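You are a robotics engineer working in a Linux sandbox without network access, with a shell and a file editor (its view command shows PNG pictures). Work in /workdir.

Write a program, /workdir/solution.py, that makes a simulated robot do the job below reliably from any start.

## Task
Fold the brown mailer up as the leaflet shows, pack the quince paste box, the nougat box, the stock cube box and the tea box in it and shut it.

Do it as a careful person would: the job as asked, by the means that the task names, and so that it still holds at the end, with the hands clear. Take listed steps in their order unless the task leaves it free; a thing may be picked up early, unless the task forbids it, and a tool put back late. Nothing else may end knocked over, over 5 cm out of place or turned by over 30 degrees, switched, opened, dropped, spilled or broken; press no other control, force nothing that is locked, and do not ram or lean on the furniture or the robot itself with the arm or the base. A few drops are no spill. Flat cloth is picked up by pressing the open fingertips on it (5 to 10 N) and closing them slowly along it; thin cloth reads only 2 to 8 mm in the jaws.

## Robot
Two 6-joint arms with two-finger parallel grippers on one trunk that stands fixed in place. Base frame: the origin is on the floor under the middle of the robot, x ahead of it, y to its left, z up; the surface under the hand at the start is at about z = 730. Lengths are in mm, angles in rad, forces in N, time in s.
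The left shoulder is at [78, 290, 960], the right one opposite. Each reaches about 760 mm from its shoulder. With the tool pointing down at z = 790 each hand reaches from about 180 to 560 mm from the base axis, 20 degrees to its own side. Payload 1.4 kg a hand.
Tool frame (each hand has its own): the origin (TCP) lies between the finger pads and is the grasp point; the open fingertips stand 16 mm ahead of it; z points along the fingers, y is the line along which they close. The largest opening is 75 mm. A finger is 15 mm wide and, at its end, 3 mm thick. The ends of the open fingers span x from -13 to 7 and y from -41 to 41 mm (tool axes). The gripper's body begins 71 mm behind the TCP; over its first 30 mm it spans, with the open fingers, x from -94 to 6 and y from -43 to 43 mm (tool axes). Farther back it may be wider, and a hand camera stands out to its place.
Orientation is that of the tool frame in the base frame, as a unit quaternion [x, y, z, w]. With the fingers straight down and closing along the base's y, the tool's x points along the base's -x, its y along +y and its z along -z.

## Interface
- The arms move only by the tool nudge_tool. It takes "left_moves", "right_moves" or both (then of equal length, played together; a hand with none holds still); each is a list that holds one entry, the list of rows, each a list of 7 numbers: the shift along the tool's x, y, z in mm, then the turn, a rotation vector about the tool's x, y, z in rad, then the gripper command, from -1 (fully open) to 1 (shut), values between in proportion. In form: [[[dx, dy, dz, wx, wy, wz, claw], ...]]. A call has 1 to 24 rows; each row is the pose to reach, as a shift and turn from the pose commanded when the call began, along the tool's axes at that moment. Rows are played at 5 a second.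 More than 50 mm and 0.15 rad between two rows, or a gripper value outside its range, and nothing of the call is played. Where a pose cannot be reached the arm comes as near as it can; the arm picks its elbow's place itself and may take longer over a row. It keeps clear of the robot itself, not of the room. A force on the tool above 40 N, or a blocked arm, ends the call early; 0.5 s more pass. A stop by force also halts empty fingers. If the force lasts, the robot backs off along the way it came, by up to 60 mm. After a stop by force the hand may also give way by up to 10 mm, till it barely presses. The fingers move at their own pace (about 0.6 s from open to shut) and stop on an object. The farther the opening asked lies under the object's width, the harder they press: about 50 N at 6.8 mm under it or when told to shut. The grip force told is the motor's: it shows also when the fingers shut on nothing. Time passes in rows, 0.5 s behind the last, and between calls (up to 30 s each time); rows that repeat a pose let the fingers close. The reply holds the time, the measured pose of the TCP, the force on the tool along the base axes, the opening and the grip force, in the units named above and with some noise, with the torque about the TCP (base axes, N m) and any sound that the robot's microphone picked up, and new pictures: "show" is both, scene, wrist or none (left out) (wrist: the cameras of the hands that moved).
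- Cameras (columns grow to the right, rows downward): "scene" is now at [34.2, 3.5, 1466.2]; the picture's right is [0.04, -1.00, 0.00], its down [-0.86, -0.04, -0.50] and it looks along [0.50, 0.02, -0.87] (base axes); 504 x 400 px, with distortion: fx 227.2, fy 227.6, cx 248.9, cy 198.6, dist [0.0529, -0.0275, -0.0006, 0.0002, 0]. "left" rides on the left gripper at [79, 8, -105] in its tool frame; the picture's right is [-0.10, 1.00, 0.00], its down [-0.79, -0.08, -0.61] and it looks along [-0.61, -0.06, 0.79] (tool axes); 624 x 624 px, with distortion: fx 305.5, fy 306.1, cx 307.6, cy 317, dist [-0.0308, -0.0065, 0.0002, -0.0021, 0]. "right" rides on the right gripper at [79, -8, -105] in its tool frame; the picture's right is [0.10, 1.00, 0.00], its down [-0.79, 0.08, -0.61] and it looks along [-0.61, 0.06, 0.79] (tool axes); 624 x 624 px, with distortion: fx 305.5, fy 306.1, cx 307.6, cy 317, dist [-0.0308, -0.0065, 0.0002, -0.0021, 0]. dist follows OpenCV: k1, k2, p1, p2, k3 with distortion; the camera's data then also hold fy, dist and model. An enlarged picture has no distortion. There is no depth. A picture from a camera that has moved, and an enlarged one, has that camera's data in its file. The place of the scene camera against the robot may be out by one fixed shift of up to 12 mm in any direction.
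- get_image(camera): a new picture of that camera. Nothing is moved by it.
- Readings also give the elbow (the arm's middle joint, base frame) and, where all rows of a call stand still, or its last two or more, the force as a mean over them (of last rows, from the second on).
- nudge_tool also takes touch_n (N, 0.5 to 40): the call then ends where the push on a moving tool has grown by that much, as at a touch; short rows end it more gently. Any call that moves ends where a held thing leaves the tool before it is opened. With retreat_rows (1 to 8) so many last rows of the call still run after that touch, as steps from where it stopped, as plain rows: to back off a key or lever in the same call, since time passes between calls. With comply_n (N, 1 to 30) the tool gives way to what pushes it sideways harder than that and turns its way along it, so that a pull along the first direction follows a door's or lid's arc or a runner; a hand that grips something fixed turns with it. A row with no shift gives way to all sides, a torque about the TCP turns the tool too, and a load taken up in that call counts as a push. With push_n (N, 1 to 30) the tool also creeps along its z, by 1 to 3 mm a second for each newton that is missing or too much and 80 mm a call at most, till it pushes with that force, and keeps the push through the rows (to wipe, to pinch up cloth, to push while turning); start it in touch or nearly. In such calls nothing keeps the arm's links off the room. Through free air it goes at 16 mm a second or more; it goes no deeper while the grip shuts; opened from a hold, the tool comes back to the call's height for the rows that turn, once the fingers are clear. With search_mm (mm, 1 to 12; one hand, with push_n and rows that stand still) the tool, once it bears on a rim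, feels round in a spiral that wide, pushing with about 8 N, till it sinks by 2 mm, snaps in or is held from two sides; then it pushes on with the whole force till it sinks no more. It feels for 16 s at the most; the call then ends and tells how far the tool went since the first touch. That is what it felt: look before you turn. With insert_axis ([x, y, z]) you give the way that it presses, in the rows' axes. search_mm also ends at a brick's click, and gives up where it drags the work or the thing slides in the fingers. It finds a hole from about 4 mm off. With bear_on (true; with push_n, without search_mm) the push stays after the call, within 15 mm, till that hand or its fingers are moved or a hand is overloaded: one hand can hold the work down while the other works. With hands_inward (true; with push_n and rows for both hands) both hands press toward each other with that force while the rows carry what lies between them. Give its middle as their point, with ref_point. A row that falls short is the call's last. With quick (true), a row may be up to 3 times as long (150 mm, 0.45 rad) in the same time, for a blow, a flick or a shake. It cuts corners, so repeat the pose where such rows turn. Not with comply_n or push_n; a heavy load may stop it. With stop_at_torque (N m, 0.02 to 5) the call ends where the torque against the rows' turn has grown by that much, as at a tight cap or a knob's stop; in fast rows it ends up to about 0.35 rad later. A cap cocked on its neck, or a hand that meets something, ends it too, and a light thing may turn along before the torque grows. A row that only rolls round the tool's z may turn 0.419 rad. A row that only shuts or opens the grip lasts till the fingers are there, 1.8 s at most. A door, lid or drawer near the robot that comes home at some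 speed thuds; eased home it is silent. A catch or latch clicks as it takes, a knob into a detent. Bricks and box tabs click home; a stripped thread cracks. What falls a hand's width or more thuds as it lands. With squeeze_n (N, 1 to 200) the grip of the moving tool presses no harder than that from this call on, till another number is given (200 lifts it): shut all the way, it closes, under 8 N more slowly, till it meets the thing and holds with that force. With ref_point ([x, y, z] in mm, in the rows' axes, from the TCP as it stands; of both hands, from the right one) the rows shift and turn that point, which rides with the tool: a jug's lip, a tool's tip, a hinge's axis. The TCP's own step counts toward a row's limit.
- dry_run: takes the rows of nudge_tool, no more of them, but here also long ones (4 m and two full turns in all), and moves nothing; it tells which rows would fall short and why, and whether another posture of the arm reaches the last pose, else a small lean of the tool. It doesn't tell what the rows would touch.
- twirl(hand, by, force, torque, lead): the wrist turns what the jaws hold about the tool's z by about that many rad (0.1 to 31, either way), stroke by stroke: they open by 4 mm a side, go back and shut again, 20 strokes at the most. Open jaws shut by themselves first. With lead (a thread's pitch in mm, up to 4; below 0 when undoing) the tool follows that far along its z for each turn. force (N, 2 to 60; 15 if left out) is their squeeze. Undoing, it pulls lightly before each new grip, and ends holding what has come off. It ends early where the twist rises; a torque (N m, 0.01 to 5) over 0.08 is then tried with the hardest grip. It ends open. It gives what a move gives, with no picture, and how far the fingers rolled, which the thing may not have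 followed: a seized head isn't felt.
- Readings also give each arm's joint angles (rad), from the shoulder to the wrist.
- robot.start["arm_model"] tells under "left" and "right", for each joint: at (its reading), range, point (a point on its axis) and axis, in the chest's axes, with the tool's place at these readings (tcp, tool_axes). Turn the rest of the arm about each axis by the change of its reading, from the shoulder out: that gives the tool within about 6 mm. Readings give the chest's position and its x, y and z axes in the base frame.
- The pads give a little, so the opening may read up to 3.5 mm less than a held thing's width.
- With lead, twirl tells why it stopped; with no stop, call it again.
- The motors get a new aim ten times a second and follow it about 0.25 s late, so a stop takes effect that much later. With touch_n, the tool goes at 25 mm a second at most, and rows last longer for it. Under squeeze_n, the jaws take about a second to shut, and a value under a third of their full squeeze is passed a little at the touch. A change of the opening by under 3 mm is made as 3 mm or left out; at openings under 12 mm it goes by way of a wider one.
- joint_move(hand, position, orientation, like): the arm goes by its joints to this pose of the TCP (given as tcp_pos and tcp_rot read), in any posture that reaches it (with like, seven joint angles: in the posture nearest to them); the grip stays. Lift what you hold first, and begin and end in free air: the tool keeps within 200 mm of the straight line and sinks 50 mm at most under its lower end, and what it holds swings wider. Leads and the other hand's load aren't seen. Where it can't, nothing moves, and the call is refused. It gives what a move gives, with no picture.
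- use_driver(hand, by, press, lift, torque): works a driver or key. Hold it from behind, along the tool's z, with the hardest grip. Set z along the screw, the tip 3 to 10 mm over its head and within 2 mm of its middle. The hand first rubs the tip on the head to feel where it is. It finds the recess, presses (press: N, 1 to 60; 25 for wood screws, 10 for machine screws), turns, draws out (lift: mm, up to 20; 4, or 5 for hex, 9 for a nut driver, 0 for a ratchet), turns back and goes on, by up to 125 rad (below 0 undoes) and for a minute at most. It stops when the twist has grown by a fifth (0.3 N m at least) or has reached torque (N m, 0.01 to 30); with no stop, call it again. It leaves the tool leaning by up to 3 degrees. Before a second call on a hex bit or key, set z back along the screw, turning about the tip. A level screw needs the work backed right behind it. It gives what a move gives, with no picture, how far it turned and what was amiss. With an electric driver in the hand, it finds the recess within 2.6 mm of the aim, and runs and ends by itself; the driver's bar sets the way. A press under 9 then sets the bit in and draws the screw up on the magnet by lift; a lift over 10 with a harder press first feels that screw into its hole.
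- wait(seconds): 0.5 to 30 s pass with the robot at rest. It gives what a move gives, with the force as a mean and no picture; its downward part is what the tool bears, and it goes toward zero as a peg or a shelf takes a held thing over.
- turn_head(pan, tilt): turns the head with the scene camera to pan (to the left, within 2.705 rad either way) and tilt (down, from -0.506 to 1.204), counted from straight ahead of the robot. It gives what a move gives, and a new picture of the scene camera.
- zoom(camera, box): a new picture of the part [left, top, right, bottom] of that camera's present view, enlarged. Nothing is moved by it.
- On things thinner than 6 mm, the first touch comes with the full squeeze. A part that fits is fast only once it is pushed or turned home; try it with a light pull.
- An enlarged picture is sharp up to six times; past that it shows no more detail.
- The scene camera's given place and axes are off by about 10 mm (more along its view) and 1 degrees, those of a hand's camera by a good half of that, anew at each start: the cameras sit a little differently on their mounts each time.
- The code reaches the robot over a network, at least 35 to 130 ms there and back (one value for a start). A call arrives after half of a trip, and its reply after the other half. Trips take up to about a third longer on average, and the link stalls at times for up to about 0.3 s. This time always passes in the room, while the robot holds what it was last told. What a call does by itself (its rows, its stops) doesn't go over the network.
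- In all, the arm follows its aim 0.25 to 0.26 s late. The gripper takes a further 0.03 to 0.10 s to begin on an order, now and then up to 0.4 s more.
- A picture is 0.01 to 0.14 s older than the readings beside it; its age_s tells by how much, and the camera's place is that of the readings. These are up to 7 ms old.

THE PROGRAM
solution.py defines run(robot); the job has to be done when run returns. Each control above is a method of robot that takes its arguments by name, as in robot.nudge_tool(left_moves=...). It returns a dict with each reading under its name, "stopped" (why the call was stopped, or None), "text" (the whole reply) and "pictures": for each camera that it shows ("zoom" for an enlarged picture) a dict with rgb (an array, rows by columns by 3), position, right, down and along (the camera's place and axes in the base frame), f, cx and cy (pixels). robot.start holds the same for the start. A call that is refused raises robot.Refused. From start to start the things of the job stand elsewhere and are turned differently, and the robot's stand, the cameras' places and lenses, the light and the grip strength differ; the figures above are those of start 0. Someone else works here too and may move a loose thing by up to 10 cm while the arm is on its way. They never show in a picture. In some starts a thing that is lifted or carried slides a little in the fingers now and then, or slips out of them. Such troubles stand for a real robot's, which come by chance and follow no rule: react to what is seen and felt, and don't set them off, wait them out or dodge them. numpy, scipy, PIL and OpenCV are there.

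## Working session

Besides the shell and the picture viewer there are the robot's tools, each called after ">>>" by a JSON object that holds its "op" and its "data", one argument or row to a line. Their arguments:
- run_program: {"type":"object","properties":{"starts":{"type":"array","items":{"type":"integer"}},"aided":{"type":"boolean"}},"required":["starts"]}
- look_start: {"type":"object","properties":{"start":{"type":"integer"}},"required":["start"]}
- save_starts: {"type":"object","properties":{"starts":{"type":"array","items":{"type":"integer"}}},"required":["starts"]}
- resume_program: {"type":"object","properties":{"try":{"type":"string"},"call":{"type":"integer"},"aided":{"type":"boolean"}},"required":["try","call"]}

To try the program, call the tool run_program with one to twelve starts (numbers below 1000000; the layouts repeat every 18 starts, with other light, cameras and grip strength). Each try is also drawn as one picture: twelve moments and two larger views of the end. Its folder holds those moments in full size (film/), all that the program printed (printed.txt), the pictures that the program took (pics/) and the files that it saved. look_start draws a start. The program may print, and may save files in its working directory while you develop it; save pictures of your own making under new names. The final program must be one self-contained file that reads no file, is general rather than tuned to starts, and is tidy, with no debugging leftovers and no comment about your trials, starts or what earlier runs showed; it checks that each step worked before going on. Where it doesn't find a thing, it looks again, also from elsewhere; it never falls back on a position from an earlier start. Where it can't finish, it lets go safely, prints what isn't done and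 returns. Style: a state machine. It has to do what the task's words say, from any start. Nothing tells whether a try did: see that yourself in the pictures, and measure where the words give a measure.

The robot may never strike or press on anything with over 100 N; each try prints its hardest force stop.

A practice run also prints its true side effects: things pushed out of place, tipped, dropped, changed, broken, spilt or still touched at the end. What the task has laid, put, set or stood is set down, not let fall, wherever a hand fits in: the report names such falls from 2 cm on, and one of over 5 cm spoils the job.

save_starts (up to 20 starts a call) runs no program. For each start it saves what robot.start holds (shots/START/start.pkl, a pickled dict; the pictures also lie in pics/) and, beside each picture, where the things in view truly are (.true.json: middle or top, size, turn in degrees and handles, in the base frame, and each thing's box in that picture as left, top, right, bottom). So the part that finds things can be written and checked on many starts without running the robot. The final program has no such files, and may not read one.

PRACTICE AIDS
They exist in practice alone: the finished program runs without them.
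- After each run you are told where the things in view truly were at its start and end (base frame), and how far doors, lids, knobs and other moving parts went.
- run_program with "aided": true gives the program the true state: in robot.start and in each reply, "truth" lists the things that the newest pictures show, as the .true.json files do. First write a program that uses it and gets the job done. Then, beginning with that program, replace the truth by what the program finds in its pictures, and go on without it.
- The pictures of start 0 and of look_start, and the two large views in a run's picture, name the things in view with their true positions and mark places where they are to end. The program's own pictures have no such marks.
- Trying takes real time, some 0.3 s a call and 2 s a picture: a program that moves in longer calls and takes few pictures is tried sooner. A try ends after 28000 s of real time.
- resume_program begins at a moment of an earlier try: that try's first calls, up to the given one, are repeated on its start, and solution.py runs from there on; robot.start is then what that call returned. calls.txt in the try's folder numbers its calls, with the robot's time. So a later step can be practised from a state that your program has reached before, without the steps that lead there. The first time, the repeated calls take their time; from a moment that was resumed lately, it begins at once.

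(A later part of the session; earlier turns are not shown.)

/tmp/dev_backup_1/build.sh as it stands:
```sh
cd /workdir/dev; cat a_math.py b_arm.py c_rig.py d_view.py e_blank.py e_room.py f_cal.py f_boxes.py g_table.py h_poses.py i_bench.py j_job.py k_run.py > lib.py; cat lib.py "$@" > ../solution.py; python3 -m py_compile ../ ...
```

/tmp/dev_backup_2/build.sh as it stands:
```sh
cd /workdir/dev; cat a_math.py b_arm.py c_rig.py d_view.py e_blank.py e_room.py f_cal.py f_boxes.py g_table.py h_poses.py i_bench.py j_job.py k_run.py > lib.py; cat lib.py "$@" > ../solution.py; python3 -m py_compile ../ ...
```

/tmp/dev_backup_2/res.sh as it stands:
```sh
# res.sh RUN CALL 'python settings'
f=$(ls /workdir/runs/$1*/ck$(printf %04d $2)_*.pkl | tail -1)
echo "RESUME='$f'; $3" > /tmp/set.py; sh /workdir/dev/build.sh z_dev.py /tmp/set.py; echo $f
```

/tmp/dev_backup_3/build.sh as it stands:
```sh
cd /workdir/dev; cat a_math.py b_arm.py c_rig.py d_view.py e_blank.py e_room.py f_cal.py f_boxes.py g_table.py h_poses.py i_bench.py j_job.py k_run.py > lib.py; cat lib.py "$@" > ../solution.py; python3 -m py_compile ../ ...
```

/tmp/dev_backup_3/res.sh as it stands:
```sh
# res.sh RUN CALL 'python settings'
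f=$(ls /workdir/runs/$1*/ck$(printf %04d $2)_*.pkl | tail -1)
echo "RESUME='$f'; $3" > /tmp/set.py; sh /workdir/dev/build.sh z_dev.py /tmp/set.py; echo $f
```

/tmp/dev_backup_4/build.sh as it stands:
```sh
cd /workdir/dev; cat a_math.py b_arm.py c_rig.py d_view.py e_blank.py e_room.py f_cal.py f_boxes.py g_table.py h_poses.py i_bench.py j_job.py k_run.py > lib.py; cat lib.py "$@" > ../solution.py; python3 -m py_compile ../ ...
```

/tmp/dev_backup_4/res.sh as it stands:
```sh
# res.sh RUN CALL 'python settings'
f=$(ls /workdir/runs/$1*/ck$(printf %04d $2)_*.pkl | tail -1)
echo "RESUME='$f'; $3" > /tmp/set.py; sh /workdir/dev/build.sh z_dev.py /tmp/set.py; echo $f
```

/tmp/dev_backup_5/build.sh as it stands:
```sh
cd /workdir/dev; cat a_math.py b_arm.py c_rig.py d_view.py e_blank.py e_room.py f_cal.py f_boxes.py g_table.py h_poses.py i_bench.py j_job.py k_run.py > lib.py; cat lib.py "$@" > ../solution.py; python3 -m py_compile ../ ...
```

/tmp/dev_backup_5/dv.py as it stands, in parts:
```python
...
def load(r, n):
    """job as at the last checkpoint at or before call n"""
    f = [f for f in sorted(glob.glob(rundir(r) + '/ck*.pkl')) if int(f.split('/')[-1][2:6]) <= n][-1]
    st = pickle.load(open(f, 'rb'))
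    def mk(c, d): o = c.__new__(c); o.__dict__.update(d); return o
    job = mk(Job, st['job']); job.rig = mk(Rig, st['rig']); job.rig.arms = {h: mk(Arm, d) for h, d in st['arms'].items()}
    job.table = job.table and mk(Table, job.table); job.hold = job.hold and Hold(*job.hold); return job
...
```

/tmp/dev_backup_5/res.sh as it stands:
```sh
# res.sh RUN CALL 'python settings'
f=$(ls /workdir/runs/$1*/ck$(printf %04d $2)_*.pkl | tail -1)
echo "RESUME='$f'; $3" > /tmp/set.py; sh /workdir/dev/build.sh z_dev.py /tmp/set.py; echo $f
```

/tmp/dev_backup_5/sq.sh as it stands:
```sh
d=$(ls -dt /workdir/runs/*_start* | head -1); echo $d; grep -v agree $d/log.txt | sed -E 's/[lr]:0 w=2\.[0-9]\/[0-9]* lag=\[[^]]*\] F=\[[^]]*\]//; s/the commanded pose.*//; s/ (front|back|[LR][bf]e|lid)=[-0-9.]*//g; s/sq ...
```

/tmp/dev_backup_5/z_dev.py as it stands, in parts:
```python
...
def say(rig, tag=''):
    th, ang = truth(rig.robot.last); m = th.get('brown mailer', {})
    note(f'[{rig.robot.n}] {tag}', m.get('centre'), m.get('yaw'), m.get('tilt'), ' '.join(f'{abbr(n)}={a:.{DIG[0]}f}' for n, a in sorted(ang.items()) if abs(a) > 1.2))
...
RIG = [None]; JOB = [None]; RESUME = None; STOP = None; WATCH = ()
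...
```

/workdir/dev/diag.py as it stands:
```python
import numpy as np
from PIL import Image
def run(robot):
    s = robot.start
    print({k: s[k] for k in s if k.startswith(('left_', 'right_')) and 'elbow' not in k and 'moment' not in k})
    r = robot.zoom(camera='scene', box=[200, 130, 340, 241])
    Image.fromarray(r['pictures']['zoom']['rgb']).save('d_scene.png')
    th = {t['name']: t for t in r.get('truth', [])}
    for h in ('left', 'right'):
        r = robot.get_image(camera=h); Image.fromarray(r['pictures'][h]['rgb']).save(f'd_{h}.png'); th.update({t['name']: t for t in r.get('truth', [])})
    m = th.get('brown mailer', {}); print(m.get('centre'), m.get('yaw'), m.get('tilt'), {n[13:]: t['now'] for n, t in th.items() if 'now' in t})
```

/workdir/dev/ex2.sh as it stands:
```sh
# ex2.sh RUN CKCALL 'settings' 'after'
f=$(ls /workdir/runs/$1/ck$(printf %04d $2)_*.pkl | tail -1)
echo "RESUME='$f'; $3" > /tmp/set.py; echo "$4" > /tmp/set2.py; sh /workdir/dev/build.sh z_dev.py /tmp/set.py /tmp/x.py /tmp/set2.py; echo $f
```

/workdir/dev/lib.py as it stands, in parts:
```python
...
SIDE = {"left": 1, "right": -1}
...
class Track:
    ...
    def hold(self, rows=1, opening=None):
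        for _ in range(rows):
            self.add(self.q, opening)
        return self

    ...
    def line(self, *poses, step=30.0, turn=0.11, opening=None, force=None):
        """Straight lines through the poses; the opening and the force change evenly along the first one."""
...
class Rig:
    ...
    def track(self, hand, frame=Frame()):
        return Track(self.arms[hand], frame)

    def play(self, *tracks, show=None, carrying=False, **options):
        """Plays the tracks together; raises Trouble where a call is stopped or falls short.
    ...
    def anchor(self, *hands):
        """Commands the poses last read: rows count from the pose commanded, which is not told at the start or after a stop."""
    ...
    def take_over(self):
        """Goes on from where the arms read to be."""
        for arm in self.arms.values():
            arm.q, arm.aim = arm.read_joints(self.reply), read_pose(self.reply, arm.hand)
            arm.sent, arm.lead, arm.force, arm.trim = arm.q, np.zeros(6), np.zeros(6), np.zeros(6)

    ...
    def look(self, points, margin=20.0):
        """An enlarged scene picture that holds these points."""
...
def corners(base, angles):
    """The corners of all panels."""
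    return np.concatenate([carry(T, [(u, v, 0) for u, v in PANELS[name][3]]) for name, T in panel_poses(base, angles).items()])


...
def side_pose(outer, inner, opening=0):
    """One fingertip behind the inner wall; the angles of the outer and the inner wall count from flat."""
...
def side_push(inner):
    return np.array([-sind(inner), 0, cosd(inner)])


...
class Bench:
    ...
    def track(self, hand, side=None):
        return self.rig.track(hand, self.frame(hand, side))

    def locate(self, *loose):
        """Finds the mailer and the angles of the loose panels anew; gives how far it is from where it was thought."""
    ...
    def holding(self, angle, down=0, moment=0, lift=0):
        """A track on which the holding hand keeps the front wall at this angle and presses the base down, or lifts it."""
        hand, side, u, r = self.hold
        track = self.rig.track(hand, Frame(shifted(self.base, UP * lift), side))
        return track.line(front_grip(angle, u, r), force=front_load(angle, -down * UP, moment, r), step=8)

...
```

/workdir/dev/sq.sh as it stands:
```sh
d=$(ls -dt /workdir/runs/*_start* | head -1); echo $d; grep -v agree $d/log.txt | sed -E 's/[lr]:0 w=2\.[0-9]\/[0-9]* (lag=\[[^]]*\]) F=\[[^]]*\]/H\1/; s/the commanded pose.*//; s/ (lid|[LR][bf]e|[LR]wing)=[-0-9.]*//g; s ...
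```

>>> {"op": "resume_program", "data": {
  "try": "155_start210",
  "call": 169,
  "aided": true
}}

```text
start 210: the program ran to its end; ended at 373 s after 22 calls; force stops 0; side effects: ob box front is still touched; ob box right inner is still touched; picture: runs/163_start210/film.png
truly, at the start (base frame, mm): brown mailer middle [519.0, 24.0, 732.0], turned 49.0 degrees; quince paste box middle [614.0, 389.0, 739.0], turned 148.0 degrees; brown mailer inside top [516.0, 26.0, 733.0], turned 49.0 degrees; nougat box middle [420.0, -191.0, 739.0], turned -179.0 degrees; stock cube box middle [472.0, 487.0, 739.0], turned 33.0 degrees; tea box middle [624.0, -183.0, 739.0], turned -166.0 degrees; brown mailer right lid wing middle [462.0, 216.0, 732.0], turned to 0.0 degrees (shut 90.0, open 0.0); brown mailer tuck flap middle [332.0, 187.0, 731.0], turned to 0.0 degrees (shut 90.0, open 0.0); brown mailer lid middle [392.0, 134.0, 732.0], turned to 0.0 degrees (shut 90.0, open 0.0); brown mailer right back ear middle [535.0, 169.0, 732.0], turned to 0.0 degrees (shut 90.0, open 0.0); brown mailer back wall middle [455.0, 79.0, 732.0], turned to -0.0 degrees (shut 90.0, open 0.0); brown mailer left lid wing middle [321.0, 53.0, 732.0], turned to 0.0 degrees (shut 90.0, open 0.0); brown mailer right outer wall middle [603.0, 119.0, 732.0], turned to 0.0 degrees (shut 90.0, open 0.0); brown mailer right wall top middle [624.0, 143.0, 732.0], turned to 0.0 degrees (shut 90.0, open 0.0); brown mailer left back ear middle [378.0, -12.0, 732.0], turned to 0.0 degrees (shut 90.0, open 0.0); brown mailer right inner wall middle [644.0, 167.0, 732.0], turned to 0.0 degrees (shut 90.0, open 0.0)
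truly, at the end (base frame, mm): brown mailer middle [428.0, 8.0, 731.0], turned -87.0 degrees; quince paste box middle [341.0, 438.0, 739.0], turned -179.0 degrees; brown mailer inside top [432.0, 8.0, 733.0], turned -87.0 degrees; nougat box middle [496.0, -435.0, 739.0], turned -179.0 degrees; stock cube box middle [472.0, 487.0, 739.0], turned 33.0 degrees; tea box middle [366.0, -438.0, 739.0], turned -178.0 degrees; brown mailer right front ear middle [399.0, -89.0, 760.0], turned to 89.3 degrees (shut 90.0, open 0.0); brown mailer right inner wall middle [432.0, -71.0, 764.0], turned to 62.7 degrees (shut 90.0, open 0.0); brown mailer right outer wall middle [433.0, -91.0, 760.0], turned to 88.6 degrees (shut 90.0, open 0.0); brown mailer right wall top middle [433.0, -88.0, 789.0], turned to 90.5 degrees (shut 90.0, open 0.0); brown mailer left front ear middle [363.0, 125.0, 759.0], turned to 0.0 degrees (shut 90.0, open 0.0); brown mailer front wall middle [369.0, 5.0, 760.0], turned to 86.2 degrees (shut 90.0, open 0.0); brown mailer right back ear middle [467.0, -85.0, 761.0], turned to 89.3 degrees (shut 90.0, open 0.0); brown mailer left outer wall middle [421.0, 135.0, 732.0], turned to 0.7 degrees (shut 90.0, open 0.0); brown mailer left wall top middle [419.0, 167.0, 732.0], turned to 0.4 degrees (shut 90.0, open 0.0); brown mailer right lid wing middle [503.0, -96.0, 844.0], turned to -1.3 degrees (shut 90.0, open 0.0)
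truly, parts that move: brown mailer right lid wing turns from 90 (shut) to 0 (open) degrees: 0 at the start, -1.3 to 0.1 on the way, -1.3 at the end; brown mailer tuck flap turns from 90 (shut) to 0 (open) degrees: 0 at the start, 0 to 0 on the way, -0 at the end; brown mailer lid turns from 90 (shut) to 0 (open) degrees: 0 at the start, -0.9 to 2.4 on the way, -0.7 at the end; brown mailer right back ear turns from 90 (shut) to 0 (open) degrees: 0 at the start, -1.4 to 94.8 on the way, 89.3 at the end; brown mailer back wall turns from 90 (shut) to 0 (open) degrees: -0 at the start, -0 to 138.5 on the way, 72.7 at the end; brown mailer left lid wing turns from 90 (shut) to 0 (open) degrees: 0 at the start, 0 to 0.1 on the way, 0.1 at the end; brown mailer right outer wall turns from 90 (shut) to 0 (open) degrees: 0 at the start, -2.1 to 90.9 on the way, 88.6 at the end; brown mailer right wall top turns from 90 (shut) to 0 (open) degrees: 0 at the start, 0 to 90.5 on the way, 90.5 at the end
```

```bash
cd /workdir/dev; sh sq.sh | head -36; sh res.sh 156_start210 163 "STOP='squeeze_side'; DIG[0]=1; WATCH=('roll_side',); FINE={'roll_side':3}"
```

```text
/workdir/runs/163_start210
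[164]   locate [429.5   4.2] turn 1.6 d=9.6 share=0.64 back=73 | true [428.0, 7.0, 734.0] -87.0 2 front=88.3 Router=90.4
[167]   restore l:2 w=2.2/58 lag=[-1 -2 -2] F=[ 2  0 14] r:2 w=0.0/43 lag=[-1 -1  0] F=[ 2 -3  1]
[168]   locate [429.3   4.7] turn 1.7 d=0.5 share=0.88 back=72 | true [428.0, 8.0, 734.0] -87.0 2 front=88.3 Router=90.5
== roll_side call 168 t=360 cpu=1
[169]   straddle_side Hlag=[-1 -2 -2] r:3 w=0.0/43 lag=[-3 -1 -2] F=[ 6 -3  3]
[170]   watch [428.0, 8.0, 733.0] -87.0 2 front=87.9 Router=90.9 Rtop=19.4
[171]   straddle_side Hlag=[-1 -2 -2] r:3 w=23.7/0 lag=[-3 -1 -3] F=[2 0 6]
[172]   watch [428.0, 8.0, 733.0] -87.0 1 front=87.5 Rinner=10.7 Router=90.9 Rtop=50.7
[173]   straddle_side Hlag=[-1 -2 -2] r:3 w=36.6/0 lag=[ 2  1 -3] F=[-1  2  6]
[174]   watch [428.0, 8.0, 732.0] -87.0 0 front=86.4 Rinner=10.9 Router=89.3 Rtop=76.1
[175]   straddle_side Hlag=[-1 -2 -2] r:3 w=36.3/0 lag=[5 0 0] F=[1 1 9]
[176]   watch [428.0, 8.0, 731.0] -87.0 0 front=86.1 Rinner=22.9 Router=89.9 Rtop=84.0
[177]   straddle_side Hlag=[-1 -2 -2] r:3 w=36.6/0 lag=[  1  -7 -11] F=[-1  1  4]
[178]   watch [428.0, 8.0, 731.0] -87.0 0 front=86.2 Rinner=43.8 Router=87.8 Rtop=90.2
[179]   straddle_side Hlag=[-1 -2 -2] r:3 w=33.7/1 lag=[  3 -12 -15] F=[-1  0  3]
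[180]   watch [428.0, 8.0, 731.0] -87.0 0 front=86.2 Rinner=60.2 Router=88.5 Rtop=90.3
[181]   straddle_side Hlag=[-1 -2 -2] r:3 w=30.7/0 lag=[  3 -13 -13] F=[ 0 -2  2]
[182]   watch [428.0, 8.0, 731.0] -87.0 0 front=86.2 Rinner=63.4 Router=88.6 Rtop=90.4
[183]   straddle_side Hlag=[-1 -2 -2] r:3 w=30.7/0 lag=[  2 -12 -11] F=[ 0 -2  3]
[184]   watch [428.0, 8.0, 731.0] -87.0 0 front=86.2 Rinner=62.7 Router=88.6 Rtop=90.5
==  call 184 t=372 cpu=1
[185] END [428.0, 8.0, 731.0] -87.0 0 front=86.2 Rinner=62.7 Router=88.6 Rtop=90.5
time 372.2
/workdir/runs/156_start210/ck0163_roll_side.pkl
```

>>> {"op": "resume_program", "data": {
  "try": "156_start210",
  "call": 163,
  "aided": true
}}

```text
start 210: the program ran to its end; ended at 355 s after 17 calls; force stops 0; side effects: ob box front is still touched; ob box right inner is still touched; picture: runs/164_start210/film.png
truly, at the start (base frame, mm): brown mailer middle [519.0, 24.0, 732.0], turned 49.0 degrees; quince paste box middle [614.0, 389.0, 739.0], turned 148.0 degrees; brown mailer inside top [516.0, 26.0, 733.0], turned 49.0 degrees; nougat box middle [420.0, -191.0, 739.0], turned -179.0 degrees; stock cube box middle [472.0, 487.0, 739.0], turned 33.0 degrees; tea box middle [624.0, -183.0, 739.0], turned -166.0 degrees; brown mailer right lid wing middle [462.0, 216.0, 732.0], turned to 0.0 degrees (shut 90.0, open 0.0); brown mailer tuck flap middle [332.0, 187.0, 731.0], turned to 0.0 degrees (shut 90.0, open 0.0); brown mailer lid middle [392.0, 134.0, 732.0], turned to 0.0 degrees (shut 90.0, open 0.0); brown mailer right back ear middle [535.0, 169.0, 732.0], turned to 0.0 degrees (shut 90.0, open 0.0); brown mailer back wall middle [455.0, 79.0, 732.0], turned to -0.0 degrees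 (shut 90.0, open 0.0); brown mailer left lid wing middle [321.0, 53.0, 732.0], turned to 0.0 degrees (shut 90.0, open 0.0); brown mailer right outer wall middle [603.0, 119.0, 732.0], turned to 0.0 degrees (shut 90.0, open 0.0); brown mailer right wall top middle [624.0, 143.0, 732.0], turned to 0.0 degrees (shut 90.0, open 0.0); brown mailer left back ear middle [378.0, -12.0, 732.0], turned to 0.0 degrees (shut 90.0, open 0.0); brown mailer right inner wall middle [644.0, 167.0, 732.0], turned to 0.0 degrees (shut 90.0, open 0.0)
truly, at the end (base frame, mm): brown mailer middle [426.0, 15.0, 732.0], turned -85.0 degrees; quince paste box middle [342.0, 439.0, 739.0], turned -178.0 degrees; brown mailer inside top [430.0, 16.0, 733.0], turned -85.0 degrees; nougat box middle [495.0, -435.0, 739.0], turned -178.0 degrees; stock cube box middle [472.0, 487.0, 739.0], turned 33.0 degrees; tea box middle [363.0, -437.0, 739.0], turned -178.0 degrees; brown mailer right front ear middle [401.0, -82.0, 760.0], turned to 89.3 degrees (shut 90.0, open 0.0); brown mailer right inner wall middle [433.0, -64.0, 764.0], turned to 60.1 degrees (shut 90.0, open 0.0); brown mailer right outer wall middle [435.0, -83.0, 760.0], turned to 88.6 degrees (shut 90.0, open 0.0); brown mailer right wall top middle [434.0, -81.0, 788.0], turned to 92.3 degrees (shut 90.0, open 0.0); brown mailer left front ear middle [358.0, 130.0, 759.0], turned to 0.0 degrees (shut 90.0, open 0.0); brown mailer front wall middle [368.0, 10.0, 760.0], turned to 86.2 degrees (shut 90.0, open 0.0); brown mailer right back ear middle [468.0, -77.0, 761.0], turned to 89.4 degrees (shut 90.0, open 0.0); brown mailer left outer wall middle [415.0, 142.0, 732.0], turned to 0.6 degrees (shut 90.0, open 0.0);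 brown mailer left wall top middle [413.0, 174.0, 732.0], turned to 0.2 degrees (shut 90.0, open 0.0); brown mailer right lid wing middle [504.0, -86.0, 844.0], turned to -1.1 degrees (shut 90.0, open 0.0)
truly, parts that move: brown mailer right lid wing turns from 90 (shut) to 0 (open) degrees: 0 at the start, -1.2 to 0.1 on the way, -1.1 at the end; brown mailer tuck flap turns from 90 (shut) to 0 (open) degrees: 0 at the start, 0 to 0 on the way, -0 at the end; brown mailer lid turns from 90 (shut) to 0 (open) degrees: 0 at the start, -0.9 to 4.6 on the way, -0.7 at the end; brown mailer right back ear turns from 90 (shut) to 0 (open) degrees: 0 at the start, 0 to 94 on the way, 89.4 at the end; brown mailer back wall turns from 90 (shut) to 0 (open) degrees: -0 at the start, -0 to 138.9 on the way, 76.7 at the end; brown mailer left lid wing turns from 90 (shut) to 0 (open) degrees: 0 at the start, 0 to 0.1 on the way, 0 at the end; brown mailer right outer wall turns from 90 (shut) to 0 (open) degrees: 0 at the start, -2.3 to 90.7 on the way, 88.6 at the end; brown mailer right wall top turns from 90 (shut) to 0 (open) degrees: 0 at the start, 0 to 92.3 on the way, 92.3 at the end
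```

```bash
cd /workdir/dev; sh sq.sh | head -36
```

```text
/workdir/runs/164_start210
== roll_side call 163 t=0 cpu=0
[164]   straddle_side Hlag=[-1 -2 -2] r:3 w=0.0/40 lag=[-3 -1 -2] F=[ 7 -2  3]
[165]   watch [426.0, 15.0, 733.0] -85.0 1 front=87.1 Router=90.7 Rtop=19.0
[166]   straddle_side Hlag=[-1 -2 -2] r:3 w=23.7/0 lag=[-5 -1 -3] F=[1 3 4]
[167]   watch [426.0, 15.0, 732.0] -85.0 1 front=87.0 Rinner=10.8 Router=90.7 Rtop=55.9
[168]   straddle_side Hlag=[-1 -2 -2] r:3 w=36.6/0 lag=[ 1 -1 -3] F=[-1  1  5]
[169]   watch [426.0, 15.0, 732.0] -85.0 0 front=86.5 Rinner=11.8 Router=89.8 Rtop=77.4
[170]   straddle_side Hlag=[-1 -2 -2] r:3 w=36.6/0 lag=[ 4 -1 -4] F=[1 0 9]
[171]   watch [426.0, 15.0, 732.0] -85.0 0 front=86.2 Rinner=39.1 Router=90.0 Rtop=85.0
[172]   straddle_side Hlag=[-1 -2 -2] r:3 w=36.6/1 lag=[  2  -8 -15] F=[0 1 4]
[173]   watch [426.0, 15.0, 731.0] -85.0 0 front=86.1 Rinner=51.0 Router=88.2 Rtop=91.2
[174]   straddle_side Hlag=[-1 -2 -2] r:3 w=33.7/1 lag=[  3 -11 -14] F=[-1  2  3]
[175]   watch [426.0, 15.0, 732.0] -85.0 0 front=86.1 Rinner=57.2 Router=88.5 Rtop=91.6
[176]   straddle_side Hlag=[-1 -2 -2] r:3 w=30.7/0 lag=[  2 -12 -12] F=[ 0 -1  3]
[177]   watch [426.0, 15.0, 732.0] -85.0 0 front=86.2 Rinner=60.4 Router=88.6 Rtop=92.0
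[178]   straddle_side Hlag=[-1 -2 -2] r:3 w=30.7/0 lag=[  3 -11 -10] F=[ 0 -1  3]
[179]   watch [426.0, 15.0, 732.0] -85.0 0 front=86.2 Rinner=60.1 Router=88.6 Rtop=92.3
==  call 179 t=354 cpu=1
[180] END [426.0, 15.0, 732.0] -85.0 0 front=86.2 Rinner=60.1 Router=88.6 Rtop=92.3
time 354.2
```

```bash
cd /workdir/dev; cp diag.py ../solution.py; cat > t.py <<'E'
from dv import *
for r,n in (('163_start210',184),('163_start210',168),('156_start210',163)):
    job=load(r,n); s=job.rig.reply; print(r,n,{k:s[k] for k in ('right_tcp_pos','right_tcp_rot','left_tcp_pos','right_gripper_width')})
E
python3 t.py
```

```text
163_start210 184 {'right_tcp_pos': [402.6, -76.9, 773.3], 'right_tcp_rot': [-0.017, 0.977, 0.025, 0.213], 'left_tcp_pos': [362.0, 71.7, 765.3], 'right_gripper_width': 30.7}
163_start210 168 {'right_tcp_pos': [416.8, -94.0, 830.2], 'right_tcp_rot': [0.028, 0.946, 0.249, 0.207], 'left_tcp_pos': [362.1, 71.4, 765.4], 'right_gripper_width': 0.0}
156_start210 163 {'right_tcp_pos': [418.9, -87.2, 828.9], 'right_tcp_rot': [0.014, 0.946, 0.251, 0.204], 'left_tcp_pos': [358.6, 75.8, 765.9], 'right_gripper_width': 0.0}
```

>>> {"op": "resume_program", "data": {
  "try": "155_start210",
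  "call": 169,
  "aided": true
}}

```text
start 210: the program ran to its end; ended at 358 s after 3 calls; force stops 0; side effects: ob box front is still touched; ob box right inner is still touched; picture: runs/165_start210/film.png
truly, at the start (base frame, mm): brown mailer middle [519.0, 24.0, 732.0], turned 49.0 degrees; quince paste box middle [614.0, 389.0, 739.0], turned 148.0 degrees; brown mailer inside top [516.0, 26.0, 733.0], turned 49.0 degrees; nougat box middle [420.0, -191.0, 739.0], turned -179.0 degrees; stock cube box middle [472.0, 487.0, 739.0], turned 33.0 degrees; tea box middle [624.0, -183.0, 739.0], turned -166.0 degrees; brown mailer right lid wing middle [462.0, 216.0, 732.0], turned to 0.0 degrees (shut 90.0, open 0.0); brown mailer tuck flap middle [332.0, 187.0, 731.0], turned to 0.0 degrees (shut 90.0, open 0.0); brown mailer lid middle [392.0, 134.0, 732.0], turned to 0.0 degrees (shut 90.0, open 0.0); brown mailer right back ear middle [535.0, 169.0, 732.0], turned to 0.0 degrees (shut 90.0, open 0.0); brown mailer back wall middle [455.0, 79.0, 732.0], turned to -0.0 degrees (shut 90.0, open 0.0); brown mailer left lid wing middle [321.0, 53.0, 732.0], turned to 0.0 degrees (shut 90.0, open 0.0); brown mailer right outer wall middle [603.0, 119.0, 732.0], turned to 0.0 degrees (shut 90.0, open 0.0); brown mailer right wall top middle [624.0, 143.0, 732.0], turned to 0.0 degrees (shut 90.0, open 0.0); brown mailer left back ear middle [378.0, -12.0, 732.0], turned to 0.0 degrees (shut 90.0, open 0.0); brown mailer right inner wall middle [644.0, 167.0, 732.0], turned to 0.0 degrees (shut 90.0, open 0.0)
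truly, at the end (base frame, mm): brown mailer middle [428.0, 7.0, 734.0], turned -87.0 degrees; brown mailer inside top [432.0, 7.0, 735.0], turned -87.0 degrees; nougat box middle [496.0, -435.0, 739.0], turned -179.0 degrees; tea box middle [366.0, -438.0, 739.0], turned -178.0 degrees; brown mailer right inner wall middle [429.0, -86.0, 825.0], turned to 3.6 degrees (shut 90.0, open 0.0); brown mailer right wall top middle [431.0, -90.0, 794.0], turned to 5.1 degrees (shut 90.0, open 0.0); brown mailer left front ear middle [363.0, 124.0, 759.0], turned to 0.0 degrees (shut 90.0, open 0.0); brown mailer front wall middle [369.0, 4.0, 760.0], turned to 88.3 degrees (shut 90.0, open 0.0); brown mailer right outer wall middle [432.0, -91.0, 762.0], turned to 90.4 degrees (shut 90.0, open 0.0); brown mailer right front ear middle [399.0, -89.0, 760.0], turned to 90.0 degrees (shut 90.0, open 0.0); brown mailer right back ear middle [471.0, -85.0, 768.0], turned to 90.3 degrees (shut 90.0, open 0.0); brown mailer left outer wall middle [421.0, 134.0, 734.0], turned to 0.7 degrees (shut 90.0, open 0.0); brown mailer right lid wing middle [517.0, -96.0, 845.0], turned to -1.3 degrees (shut 90.0, open 0.0); brown mailer left wall top middle [419.0, 166.0, 734.0], turned to 0.4 degrees (shut 90.0, open 0.0); brown mailer back wall middle [491.0, 11.0, 764.0], turned to 74.4 degrees (shut 90.0, open 0.0); brown mailer lid middle [511.0, 12.0, 844.0], turned to -0.8 degrees (shut 90.0, open 0.0)
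truly, parts that move: brown mailer right lid wing turns from 90 (shut) to 0 (open) degrees: 0 at the start, -1.3 to 0 on the way, -1.3 at the end; brown mailer tuck flap turns from 90 (shut) to 0 (open) degrees: 0 at the start, 0 to 0 on the way, 0 at the end; brown mailer lid turns from 90 (shut) to 0 (open) degrees: 0 at the start, -0.8 to 0 on the way, -0.8 at the end; brown mailer right back ear turns from 90 (shut) to 0 (open) degrees: 0 at the start, 0 to 90.3 on the way, 90.3 at the end; brown mailer back wall turns from 90 (shut) to 0 (open) degrees: -0 at the start, -0 to 74.4 on the way, 74.4 at the end; brown mailer left lid wing turns from 90 (shut) to 0 (open) degrees: 0 at the start, 0 to 0 on the way, 0 at the end; brown mailer right outer wall turns from 90 (shut) to 0 (open) degrees: 0 at the start, 0 to 90.4 on the way, 90.4 at the end; brown mailer right wall top turns from 90 (shut) to 0 (open) degrees: 0 at the start, 0 to 5.1 on the way, 5.1 at the end
{'left_tcp_pos': [362.0, 70.3, 765.3], 'left_tcp_rot': [0.654, 0.723, -0.139, 0.174], 'left_contact_force': [-1.9, 0.2, 12.5], 'left_gripper_width': 2.2, 'left_finger_force': 57.9, 'left_joint angles': [0.592, 0.543, 0.0, 2.072, 0.209, 1.248, -0.829], 'right_tcp_pos': [416.4, -94.5, 831.0], 'right_tcp_rot': [0.029, 0.946, 0.247, 0.209], 'right_contact_force': [0.2, -1.6, -1.6], 'right_gripper_width': 0.0, 'right_finger_force': 43.2, 'right_joint angles': [0.358, 0.38, 0.0, 2.143, 0.016, 1.283, 0.508]}
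[428.0, 7.0, 734.0] -87.0 2 {'right inner wall': 3.6, 'right wall top': 5.1, 'left front ear': 0.0, 'front wall': 88.3, 'right outer wall': 90.4, 'right front ear': 90.0, 'right back ear': 90.3, 'left outer wall': 0.7, 'right lid wing': -1.3, 'left wall top': 0.4, 'back wall': 74.4, 'lid': -0.8}
```

>>> {"op": "resume_program", "data": {
  "try": "155_start210",
  "call": 170,
  "aided": true
}}

```text
start 210: the program ran to its end; ended at 364 s after 3 calls; force stops 0; side effects: ob box front is still touched; ob box right inner is still touched; picture: runs/166_start210/film.png
truly, at the start (base frame, mm): brown mailer middle [519.0, 24.0, 732.0], turned 49.0 degrees; quince paste box middle [614.0, 389.0, 739.0], turned 148.0 degrees; brown mailer inside top [516.0, 26.0, 733.0], turned 49.0 degrees; nougat box middle [420.0, -191.0, 739.0], turned -179.0 degrees; stock cube box middle [472.0, 487.0, 739.0], turned 33.0 degrees; tea box middle [624.0, -183.0, 739.0], turned -166.0 degrees; brown mailer right lid wing middle [462.0, 216.0, 732.0], turned to 0.0 degrees (shut 90.0, open 0.0); brown mailer tuck flap middle [332.0, 187.0, 731.0], turned to 0.0 degrees (shut 90.0, open 0.0); brown mailer lid middle [392.0, 134.0, 732.0], turned to 0.0 degrees (shut 90.0, open 0.0); brown mailer right back ear middle [535.0, 169.0, 732.0], turned to 0.0 degrees (shut 90.0, open 0.0); brown mailer back wall middle [455.0, 79.0, 732.0], turned to -0.0 degrees (shut 90.0, open 0.0); brown mailer left lid wing middle [321.0, 53.0, 732.0], turned to 0.0 degrees (shut 90.0, open 0.0); brown mailer right outer wall middle [603.0, 119.0, 732.0], turned to 0.0 degrees (shut 90.0, open 0.0); brown mailer right wall top middle [624.0, 143.0, 732.0], turned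 to 0.0 degrees (shut 90.0, open 0.0); brown mailer left back ear middle [378.0, -12.0, 732.0], turned to 0.0 degrees (shut 90.0, open 0.0); brown mailer right inner wall middle [644.0, 167.0, 732.0], turned to 0.0 degrees (shut 90.0, open 0.0)
truly, at the end (base frame, mm): brown mailer middle [428.0, 7.0, 732.0], turned -87.0 degrees; brown mailer inside top [432.0, 8.0, 734.0], turned -87.0 degrees; tea box middle [366.0, -438.0, 739.0], turned -178.0 degrees; brown mailer right front ear middle [399.0, -89.0, 760.0], turned to 89.3 degrees (shut 90.0, open 0.0); brown mailer right inner wall middle [431.0, -73.0, 768.0], turned to 91.0 degrees (shut 90.0, open 0.0); brown mailer right outer wall middle [432.0, -92.0, 761.0], turned to 88.5 degrees (shut 90.0, open 0.0); brown mailer right wall top middle [432.0, -89.0, 791.0], turned to 62.0 degrees (shut 90.0, open 0.0); brown mailer left front ear middle [363.0, 124.0, 759.0], turned to 0.0 degrees (shut 90.0, open 0.0); brown mailer front wall middle [369.0, 4.0, 760.0], turned to 87.2 degrees (shut 90.0, open 0.0); brown mailer right back ear middle [469.0, -86.0, 764.0], turned to 89.1 degrees (shut 90.0, open 0.0); brown mailer left outer wall middle [421.0, 134.0, 733.0], turned to 0.7 degrees (shut 90.0, open 0.0); brown mailer left wall top middle [419.0, 166.0, 733.0], turned to 0.4 degrees (shut 90.0, open 0.0); brown mailer back wall middle [489.0, 11.0, 761.0], turned to 79.8 degrees (shut 90.0, open 0.0); brown mailer right lid wing middle [509.0, -96.0, 844.0], turned to -1.3 degrees (shut 90.0, open 0.0); brown mailer left inner wall middle [418.0, 197.0, 734.0], turned to 0.0 degrees (shut 90.0, open 0.0); brown mailer left back ear middle [502.0, 121.0, 757.0], turned to -52.4 degrees (shut 90.0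, open 0.0)
truly, parts that move: brown mailer right lid wing turns from 90 (shut) to 0 (open) degrees: 0 at the start, -1.3 to 0 on the way, -1.3 at the end; brown mailer tuck flap turns from 90 (shut) to 0 (open) degrees: 0 at the start, 0 to 0 on the way, 0 at the end; brown mailer lid turns from 90 (shut) to 0 (open) degrees: 0 at the start, -0.8 to 0 on the way, -0.8 at the end; brown mailer right back ear turns from 90 (shut) to 0 (open) degrees: 0 at the start, 0 to 90.3 on the way, 89.1 at the end; brown mailer back wall turns from 90 (shut) to 0 (open) degrees: -0 at the start, -0 to 79.8 on the way, 79.8 at the end; brown mailer left lid wing turns from 90 (shut) to 0 (open) degrees: 0 at the start, 0 to 0 on the way, 0 at the end; brown mailer right outer wall turns from 90 (shut) to 0 (open) degrees: 0 at the start, 0 to 90.4 on the way, 88.5 at the end; brown mailer right wall top turns from 90 (shut) to 0 (open) degrees: 0 at the start, 0 to 62 on the way, 62 at the end
{'left_tcp_pos': [362.2, 70.4, 765.3], 'left_tcp_rot': [0.654, 0.723, -0.14, 0.173], 'left_contact_force': [-1.6, -0.1, 12.9], 'left_mean force': [-1.07, 0.25, 13.33], 'left_gripper_width': 2.2, 'left_finger_force': 58.2, 'left_joint angles': [0.59, 0.543, 0.0, 2.07, 0.213, 1.246, -0.829], 'right_tcp_pos': [404.3, -76.7, 775.0], 'right_tcp_rot': [-0.014, 0.976, 0.027, 0.216], 'right_contact_force': [-0.4, 0.9, 2.7], 'right_mean force': [0.05, 0.13, 2.29], 'right_gripper_width': 30.0, 'right_finger_force': 0.5, 'right_joint angles': [0.599, 0.578, 0.0, 1.965, 0.201, 1.761, 0.532]}
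[428.0, 7.0, 732.0] -87.0 1 {'right front ear': 89.3, 'right inner wall': 91.0, 'right outer wall': 88.5, 'right wall top': 62.0, 'left front ear': 0.0, 'front wall': 87.2, 'right back ear': 89.1, 'left outer wall': 0.7, 'left wall top': 0.4, 'back wall': 79.8, 'right lid wing': -1.3, 'left inner wall': 0.0}
```

```bash
cd /workdir/dev; cat > /tmp/x.py <<'E'
_restore = restore
def restore(robot, path):
    job, state = _restore(robot, path); RIG[0], JOB[0] = job.rig, job; rig = job.rig
    if FIX:
        rig.reply = robot.start; job.locate('back', 'lid'); rig.anchor(*SIDE); rig.take_over()
        rig.play(job.holding(86, 13, 200).hold(1), job.track('right').line(side_pose(90, 104), force=1.9 * side_push(110)).hold(1)); job.locate('back', 'lid')
        if FIX > 1:
            rig.play(job.track('right').line(side_pose(80, 94), force=1.2 * side_push(110)).hold(1)); rig.play(job.holding(FIX, 13, 100).hold(1))
            rig.play(job.track('right').line(side_pose(90, 104), force=1.9 * side_push(110)).hold(1)); v = rig.look(corners(job.base, job.angles), 40); say(rig, 'low')
    return job, state
FIX = False
E
sh ex2.sh 156_start210 163 "STOP='squeeze_side'; DIG[0]=1; WATCH=('roll_side',)" "FIX=1"
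```

```text
/workdir/runs/156_start210/ck0163_roll_side.pkl
```

>>> {"op": "resume_program", "data": {
  "try": "155_start210",
  "call": 169
}}

```text
start 210: the program ran to its end; ended at 367 s after 8 calls; force stops 0; side effects: ob box front is still touched; ob box right inner is still touched; picture: runs/167_start210/film.png
truly, at the start (base frame, mm): brown mailer middle [519.0, 24.0, 732.0], turned 49.0 degrees; quince paste box middle [614.0, 389.0, 739.0], turned 148.0 degrees; brown mailer inside top [516.0, 26.0, 733.0], turned 49.0 degrees; nougat box middle [420.0, -191.0, 739.0], turned -179.0 degrees; stock cube box middle [472.0, 487.0, 739.0], turned 33.0 degrees; tea box middle [624.0, -183.0, 739.0], turned -166.0 degrees; brown mailer right lid wing middle [462.0, 216.0, 732.0], turned to 0.0 degrees (shut 90.0, open 0.0); brown mailer tuck flap middle [332.0, 187.0, 731.0], turned to 0.0 degrees (shut 90.0, open 0.0); brown mailer lid middle [392.0, 134.0, 732.0], turned to 0.0 degrees (shut 90.0, open 0.0); brown mailer right back ear middle [535.0, 169.0, 732.0], turned to 0.0 degrees (shut 90.0, open 0.0); brown mailer back wall middle [455.0, 79.0, 732.0], turned to -0.0 degrees (shut 90.0, open 0.0); brown mailer left lid wing middle [321.0, 53.0, 732.0], turned to 0.0 degrees (shut 90.0, open 0.0); brown mailer right outer wall middle [603.0, 119.0, 732.0], turned to 0.0 degrees (shut 90.0, open 0.0); brown mailer right wall top middle [624.0, 143.0, 732.0], turned to 0.0 degrees (shut 90.0, open 0.0); brown mailer left back ear middle [378.0, -12.0, 732.0], turned to 0.0 degrees (shut 90.0, open 0.0); brown mailer right inner wall middle [644.0, 167.0, 732.0], turned to 0.0 degrees (shut 90.0, open 0.0)
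truly, at the end (base frame, mm): brown mailer middle [428.0, 8.0, 731.0], turned -87.0 degrees; brown mailer inside top [432.0, 8.0, 733.0], turned -87.0 degrees; tea box middle [366.0, -438.0, 739.0], turned -178.0 degrees; brown mailer right front ear middle [399.0, -89.0, 760.0], turned to 89.3 degrees (shut 90.0, open 0.0); brown mailer right inner wall middle [432.0, -71.0, 764.0], turned to 62.3 degrees (shut 90.0, open 0.0); brown mailer right outer wall middle [433.0, -91.0, 760.0], turned to 88.5 degrees (shut 90.0, open 0.0); brown mailer right wall top middle [433.0, -88.0, 789.0], turned to 89.9 degrees (shut 90.0, open 0.0); brown mailer left front ear middle [363.0, 124.0, 759.0], turned to 0.0 degrees (shut 90.0, open 0.0); brown mailer right back ear middle [467.0, -85.0, 761.0], turned to 89.3 degrees (shut 90.0, open 0.0); brown mailer front wall middle [369.0, 5.0, 760.0], turned to 86.0 degrees (shut 90.0, open 0.0); brown mailer left outer wall middle [421.0, 135.0, 732.0], turned to 0.7 degrees (shut 90.0, open 0.0); brown mailer right lid wing middle [503.0, -96.0, 844.0], turned to -1.3 degrees (shut 90.0, open 0.0); brown mailer left wall top middle [419.0, 167.0, 732.0], turned to 0.4 degrees (shut 90.0, open 0.0); brown mailer back wall middle [487.0, 11.0, 760.0], turned to 83.9 degrees (shut 90.0, open 0.0); brown mailer lid middle [497.0, 11.0, 843.0], turned to -0.8 degrees (shut 90.0, open 0.0); brown mailer left inner wall middle [418.0, 198.0, 733.0], turned to 0.0 degrees (shut 90.0, open 0.0)
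truly, parts that move: brown mailer right lid wing turns from 90 (shut) to 0 (open) degrees: 0 at the start, -1.3 to 0 on the way, -1.3 at the end; brown mailer tuck flap turns from 90 (shut) to 0 (open) degrees: 0 at the start, 0 to 0 on the way, 0 at the end; brown mailer lid turns from 90 (shut) to 0 (open) degrees: 0 at the start, -0.8 to 0 on the way, -0.8 at the end; brown mailer right back ear turns from 90 (shut) to 0 (open) degrees: 0 at the start, 0 to 90.4 on the way, 89.3 at the end; brown mailer back wall turns from 90 (shut) to 0 (open) degrees: -0 at the start, -0 to 83.9 on the way, 83.9 at the end; brown mailer left lid wing turns from 90 (shut) to 0 (open) degrees: 0 at the start, 0 to 0 on the way, 0 at the end; brown mailer right outer wall turns from 90 (shut) to 0 (open) degrees: 0 at the start, 0 to 90.5 on the way, 88.5 at the end; brown mailer right wall top turns from 90 (shut) to 0 (open) degrees: 0 at the start, 0 to 89.9 on the way, 89.9 at the end
```

```bash
cd /workdir/dev; sh ex2.sh 156_start210 163 "STOP='squeeze_side'; DIG[0]=1; WATCH=('roll_side',)" "FIX=81"
```

```text
/workdir/runs/156_start210/ck0163_roll_side.pkl
```

>>> {"op": "resume_program", "data": {
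  "try": "155_start210",
  "call": 169
}}

```text
start 210: the program ran to its end; ended at 370 s after 12 calls; force stops 0; side effects: ob box front is still touched; ob box right inner is still touched; picture: runs/168_start210/film.png
truly, at the start (base frame, mm): brown mailer middle [519.0, 24.0, 732.0], turned 49.0 degrees; quince paste box middle [614.0, 389.0, 739.0], turned 148.0 degrees; brown mailer inside top [516.0, 26.0, 733.0], turned 49.0 degrees; nougat box middle [420.0, -191.0, 739.0], turned -179.0 degrees; stock cube box middle [472.0, 487.0, 739.0], turned 33.0 degrees; tea box middle [624.0, -183.0, 739.0], turned -166.0 degrees; brown mailer right lid wing middle [462.0, 216.0, 732.0], turned to 0.0 degrees (shut 90.0, open 0.0); brown mailer tuck flap middle [332.0, 187.0, 731.0], turned to 0.0 degrees (shut 90.0, open 0.0); brown mailer lid middle [392.0, 134.0, 732.0], turned to 0.0 degrees (shut 90.0, open 0.0); brown mailer right back ear middle [535.0, 169.0, 732.0], turned to 0.0 degrees (shut 90.0, open 0.0); brown mailer back wall middle [455.0, 79.0, 732.0], turned to -0.0 degrees (shut 90.0, open 0.0); brown mailer left lid wing middle [321.0, 53.0, 732.0], turned to 0.0 degrees (shut 90.0, open 0.0); brown mailer right outer wall middle [603.0, 119.0, 732.0], turned to 0.0 degrees (shut 90.0, open 0.0); brown mailer right wall top middle [624.0, 143.0, 732.0], turned to 0.0 degrees (shut 90.0, open 0.0); brown mailer left back ear middle [378.0, -12.0, 732.0], turned to 0.0 degrees (shut 90.0, open 0.0); brown mailer right inner wall middle [644.0, 167.0, 732.0], turned to 0.0 degrees (shut 90.0, open 0.0)
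truly, at the end (base frame, mm): brown mailer middle [428.0, 10.0, 731.0], turned -87.0 degrees; brown mailer inside top [432.0, 10.0, 733.0], turned -87.0 degrees; nougat box middle [496.0, -435.0, 739.0], turned -179.0 degrees; tea box middle [366.0, -438.0, 739.0], turned -178.0 degrees; brown mailer right wall top middle [433.0, -83.0, 789.0], turned to 77.1 degrees (shut 90.0, open 0.0); brown mailer right inner wall middle [431.0, -53.0, 781.0], turned to 29.7 degrees (shut 90.0, open 0.0); brown mailer right outer wall middle [433.0, -87.0, 760.0], turned to 91.7 degrees (shut 90.0, open 0.0); brown mailer right front ear middle [396.0, -83.0, 762.0], turned to 99.1 degrees (shut 90.0, open 0.0); brown mailer left front ear middle [360.0, 126.0, 758.0], turned to 0.0 degrees (shut 90.0, open 0.0); brown mailer front wall middle [367.0, 7.0, 759.0], turned to 81.2 degrees (shut 90.0, open 0.0); brown mailer right back ear middle [468.0, -77.0, 761.0], turned to 102.3 degrees (shut 90.0, open 0.0); brown mailer right lid wing middle [505.0, -94.0, 843.0], turned to -1.3 degrees (shut 90.0, open 0.0); brown mailer left outer wall middle [420.0, 137.0, 732.0], turned to 0.8 degrees (shut 90.0, open 0.0); brown mailer left wall top middle [418.0, 169.0, 732.0], turned to 0.4 degrees (shut 90.0, open 0.0); brown mailer back wall middle [488.0, 13.0, 760.0], turned to 82.8 degrees (shut 90.0, open 0.0); brown mailer lid middle [499.0, 14.0, 842.0], turned to -0.8 degrees (shut 90.0, open 0.0)
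truly, parts that move: brown mailer right lid wing turns from 90 (shut) to 0 (open) degrees: 0 at the start, -1.3 to 0 on the way, -1.3 at the end; brown mailer tuck flap turns from 90 (shut) to 0 (open) degrees: 0 at the start, 0 to 0 on the way, 0 at the end; brown mailer lid turns from 90 (shut) to 0 (open) degrees: 0 at the start, -0.8 to 0 on the way, -0.8 at the end; brown mailer right back ear turns from 90 (shut) to 0 (open) degrees: 0 at the start, 0 to 102.3 on the way, 102.3 at the end; brown mailer back wall turns from 90 (shut) to 0 (open) degrees: -0 at the start, -0 to 82.8 on the way, 82.8 at the end; brown mailer left lid wing turns from 90 (shut) to 0 (open) degrees: 0 at the start, 0 to 0 on the way, 0 at the end; brown mailer right outer wall turns from 90 (shut) to 0 (open) degrees: 0 at the start, 0 to 91.7 on the way, 91.7 at the end; brown mailer right wall top turns from 90 (shut) to 0 (open) degrees: 0 at the start, 0 to 77.1 on the way, 77.1 at the end
```

```bash
cd /workdir/dev; ls; wc -l *.py; cat build.sh; ls ../runs | tail -5
```

```text
a_math.py
b_arm.py
bd.sh
build.sh
c_rig.py
clicks.py
d_view.py
diag.py
dv.py
e_blank.py
e_room.py
ex.sh
ex2.sh
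f_boxes.py
f_cal.py
fake.py
first_success.txt
g_table.py
h_poses.py
i_bench.py
j_job.py
k_run.py
lg.sh
lg2.sh
lg3.sh
lib.py
lid.sh
lidlog.sh
ls.py
mklib.sh
old
res.sh
rs.sh
s.py
s2.py
s3.py
sheet.py
sm.py
sq.sh
sub.py
t.py
v1.py
z_dev.py
   110 a_math.py
   172 b_arm.py
   209 c_rig.py
    15 clicks.py
    79 d_view.py
    11 diag.py
    20 dv.py
   196 e_blank.py
    38 e_room.py
    74 f_boxes.py
    54 f_cal.py
    65 fake.py
    46 g_table.py
   222 h_poses.py
   308 i_bench.py
   777 j_job.py
    37 k_run.py
  2322 lib.py
    20 ls.py
   330 s.py
    21 s2.py
    14 s3.py
     8 sheet.py
    11 sm.py
     2 sub.py
     3 t.py
    13 v1.py
   125 z_dev.py
  5302 total
cd /workdir/dev; cat a_math.py b_arm.py c_rig.py d_view.py e_blank.py e_room.py f_cal.py f_boxes.py g_table.py h_poses.py i_bench.py j_job.py k_run.py > lib.py; cat lib.py "$@" > ../solution.py; python3 -m py_compile ../solution.py
164_start210
165_start210
166_start210
167_start210
168_start210
```

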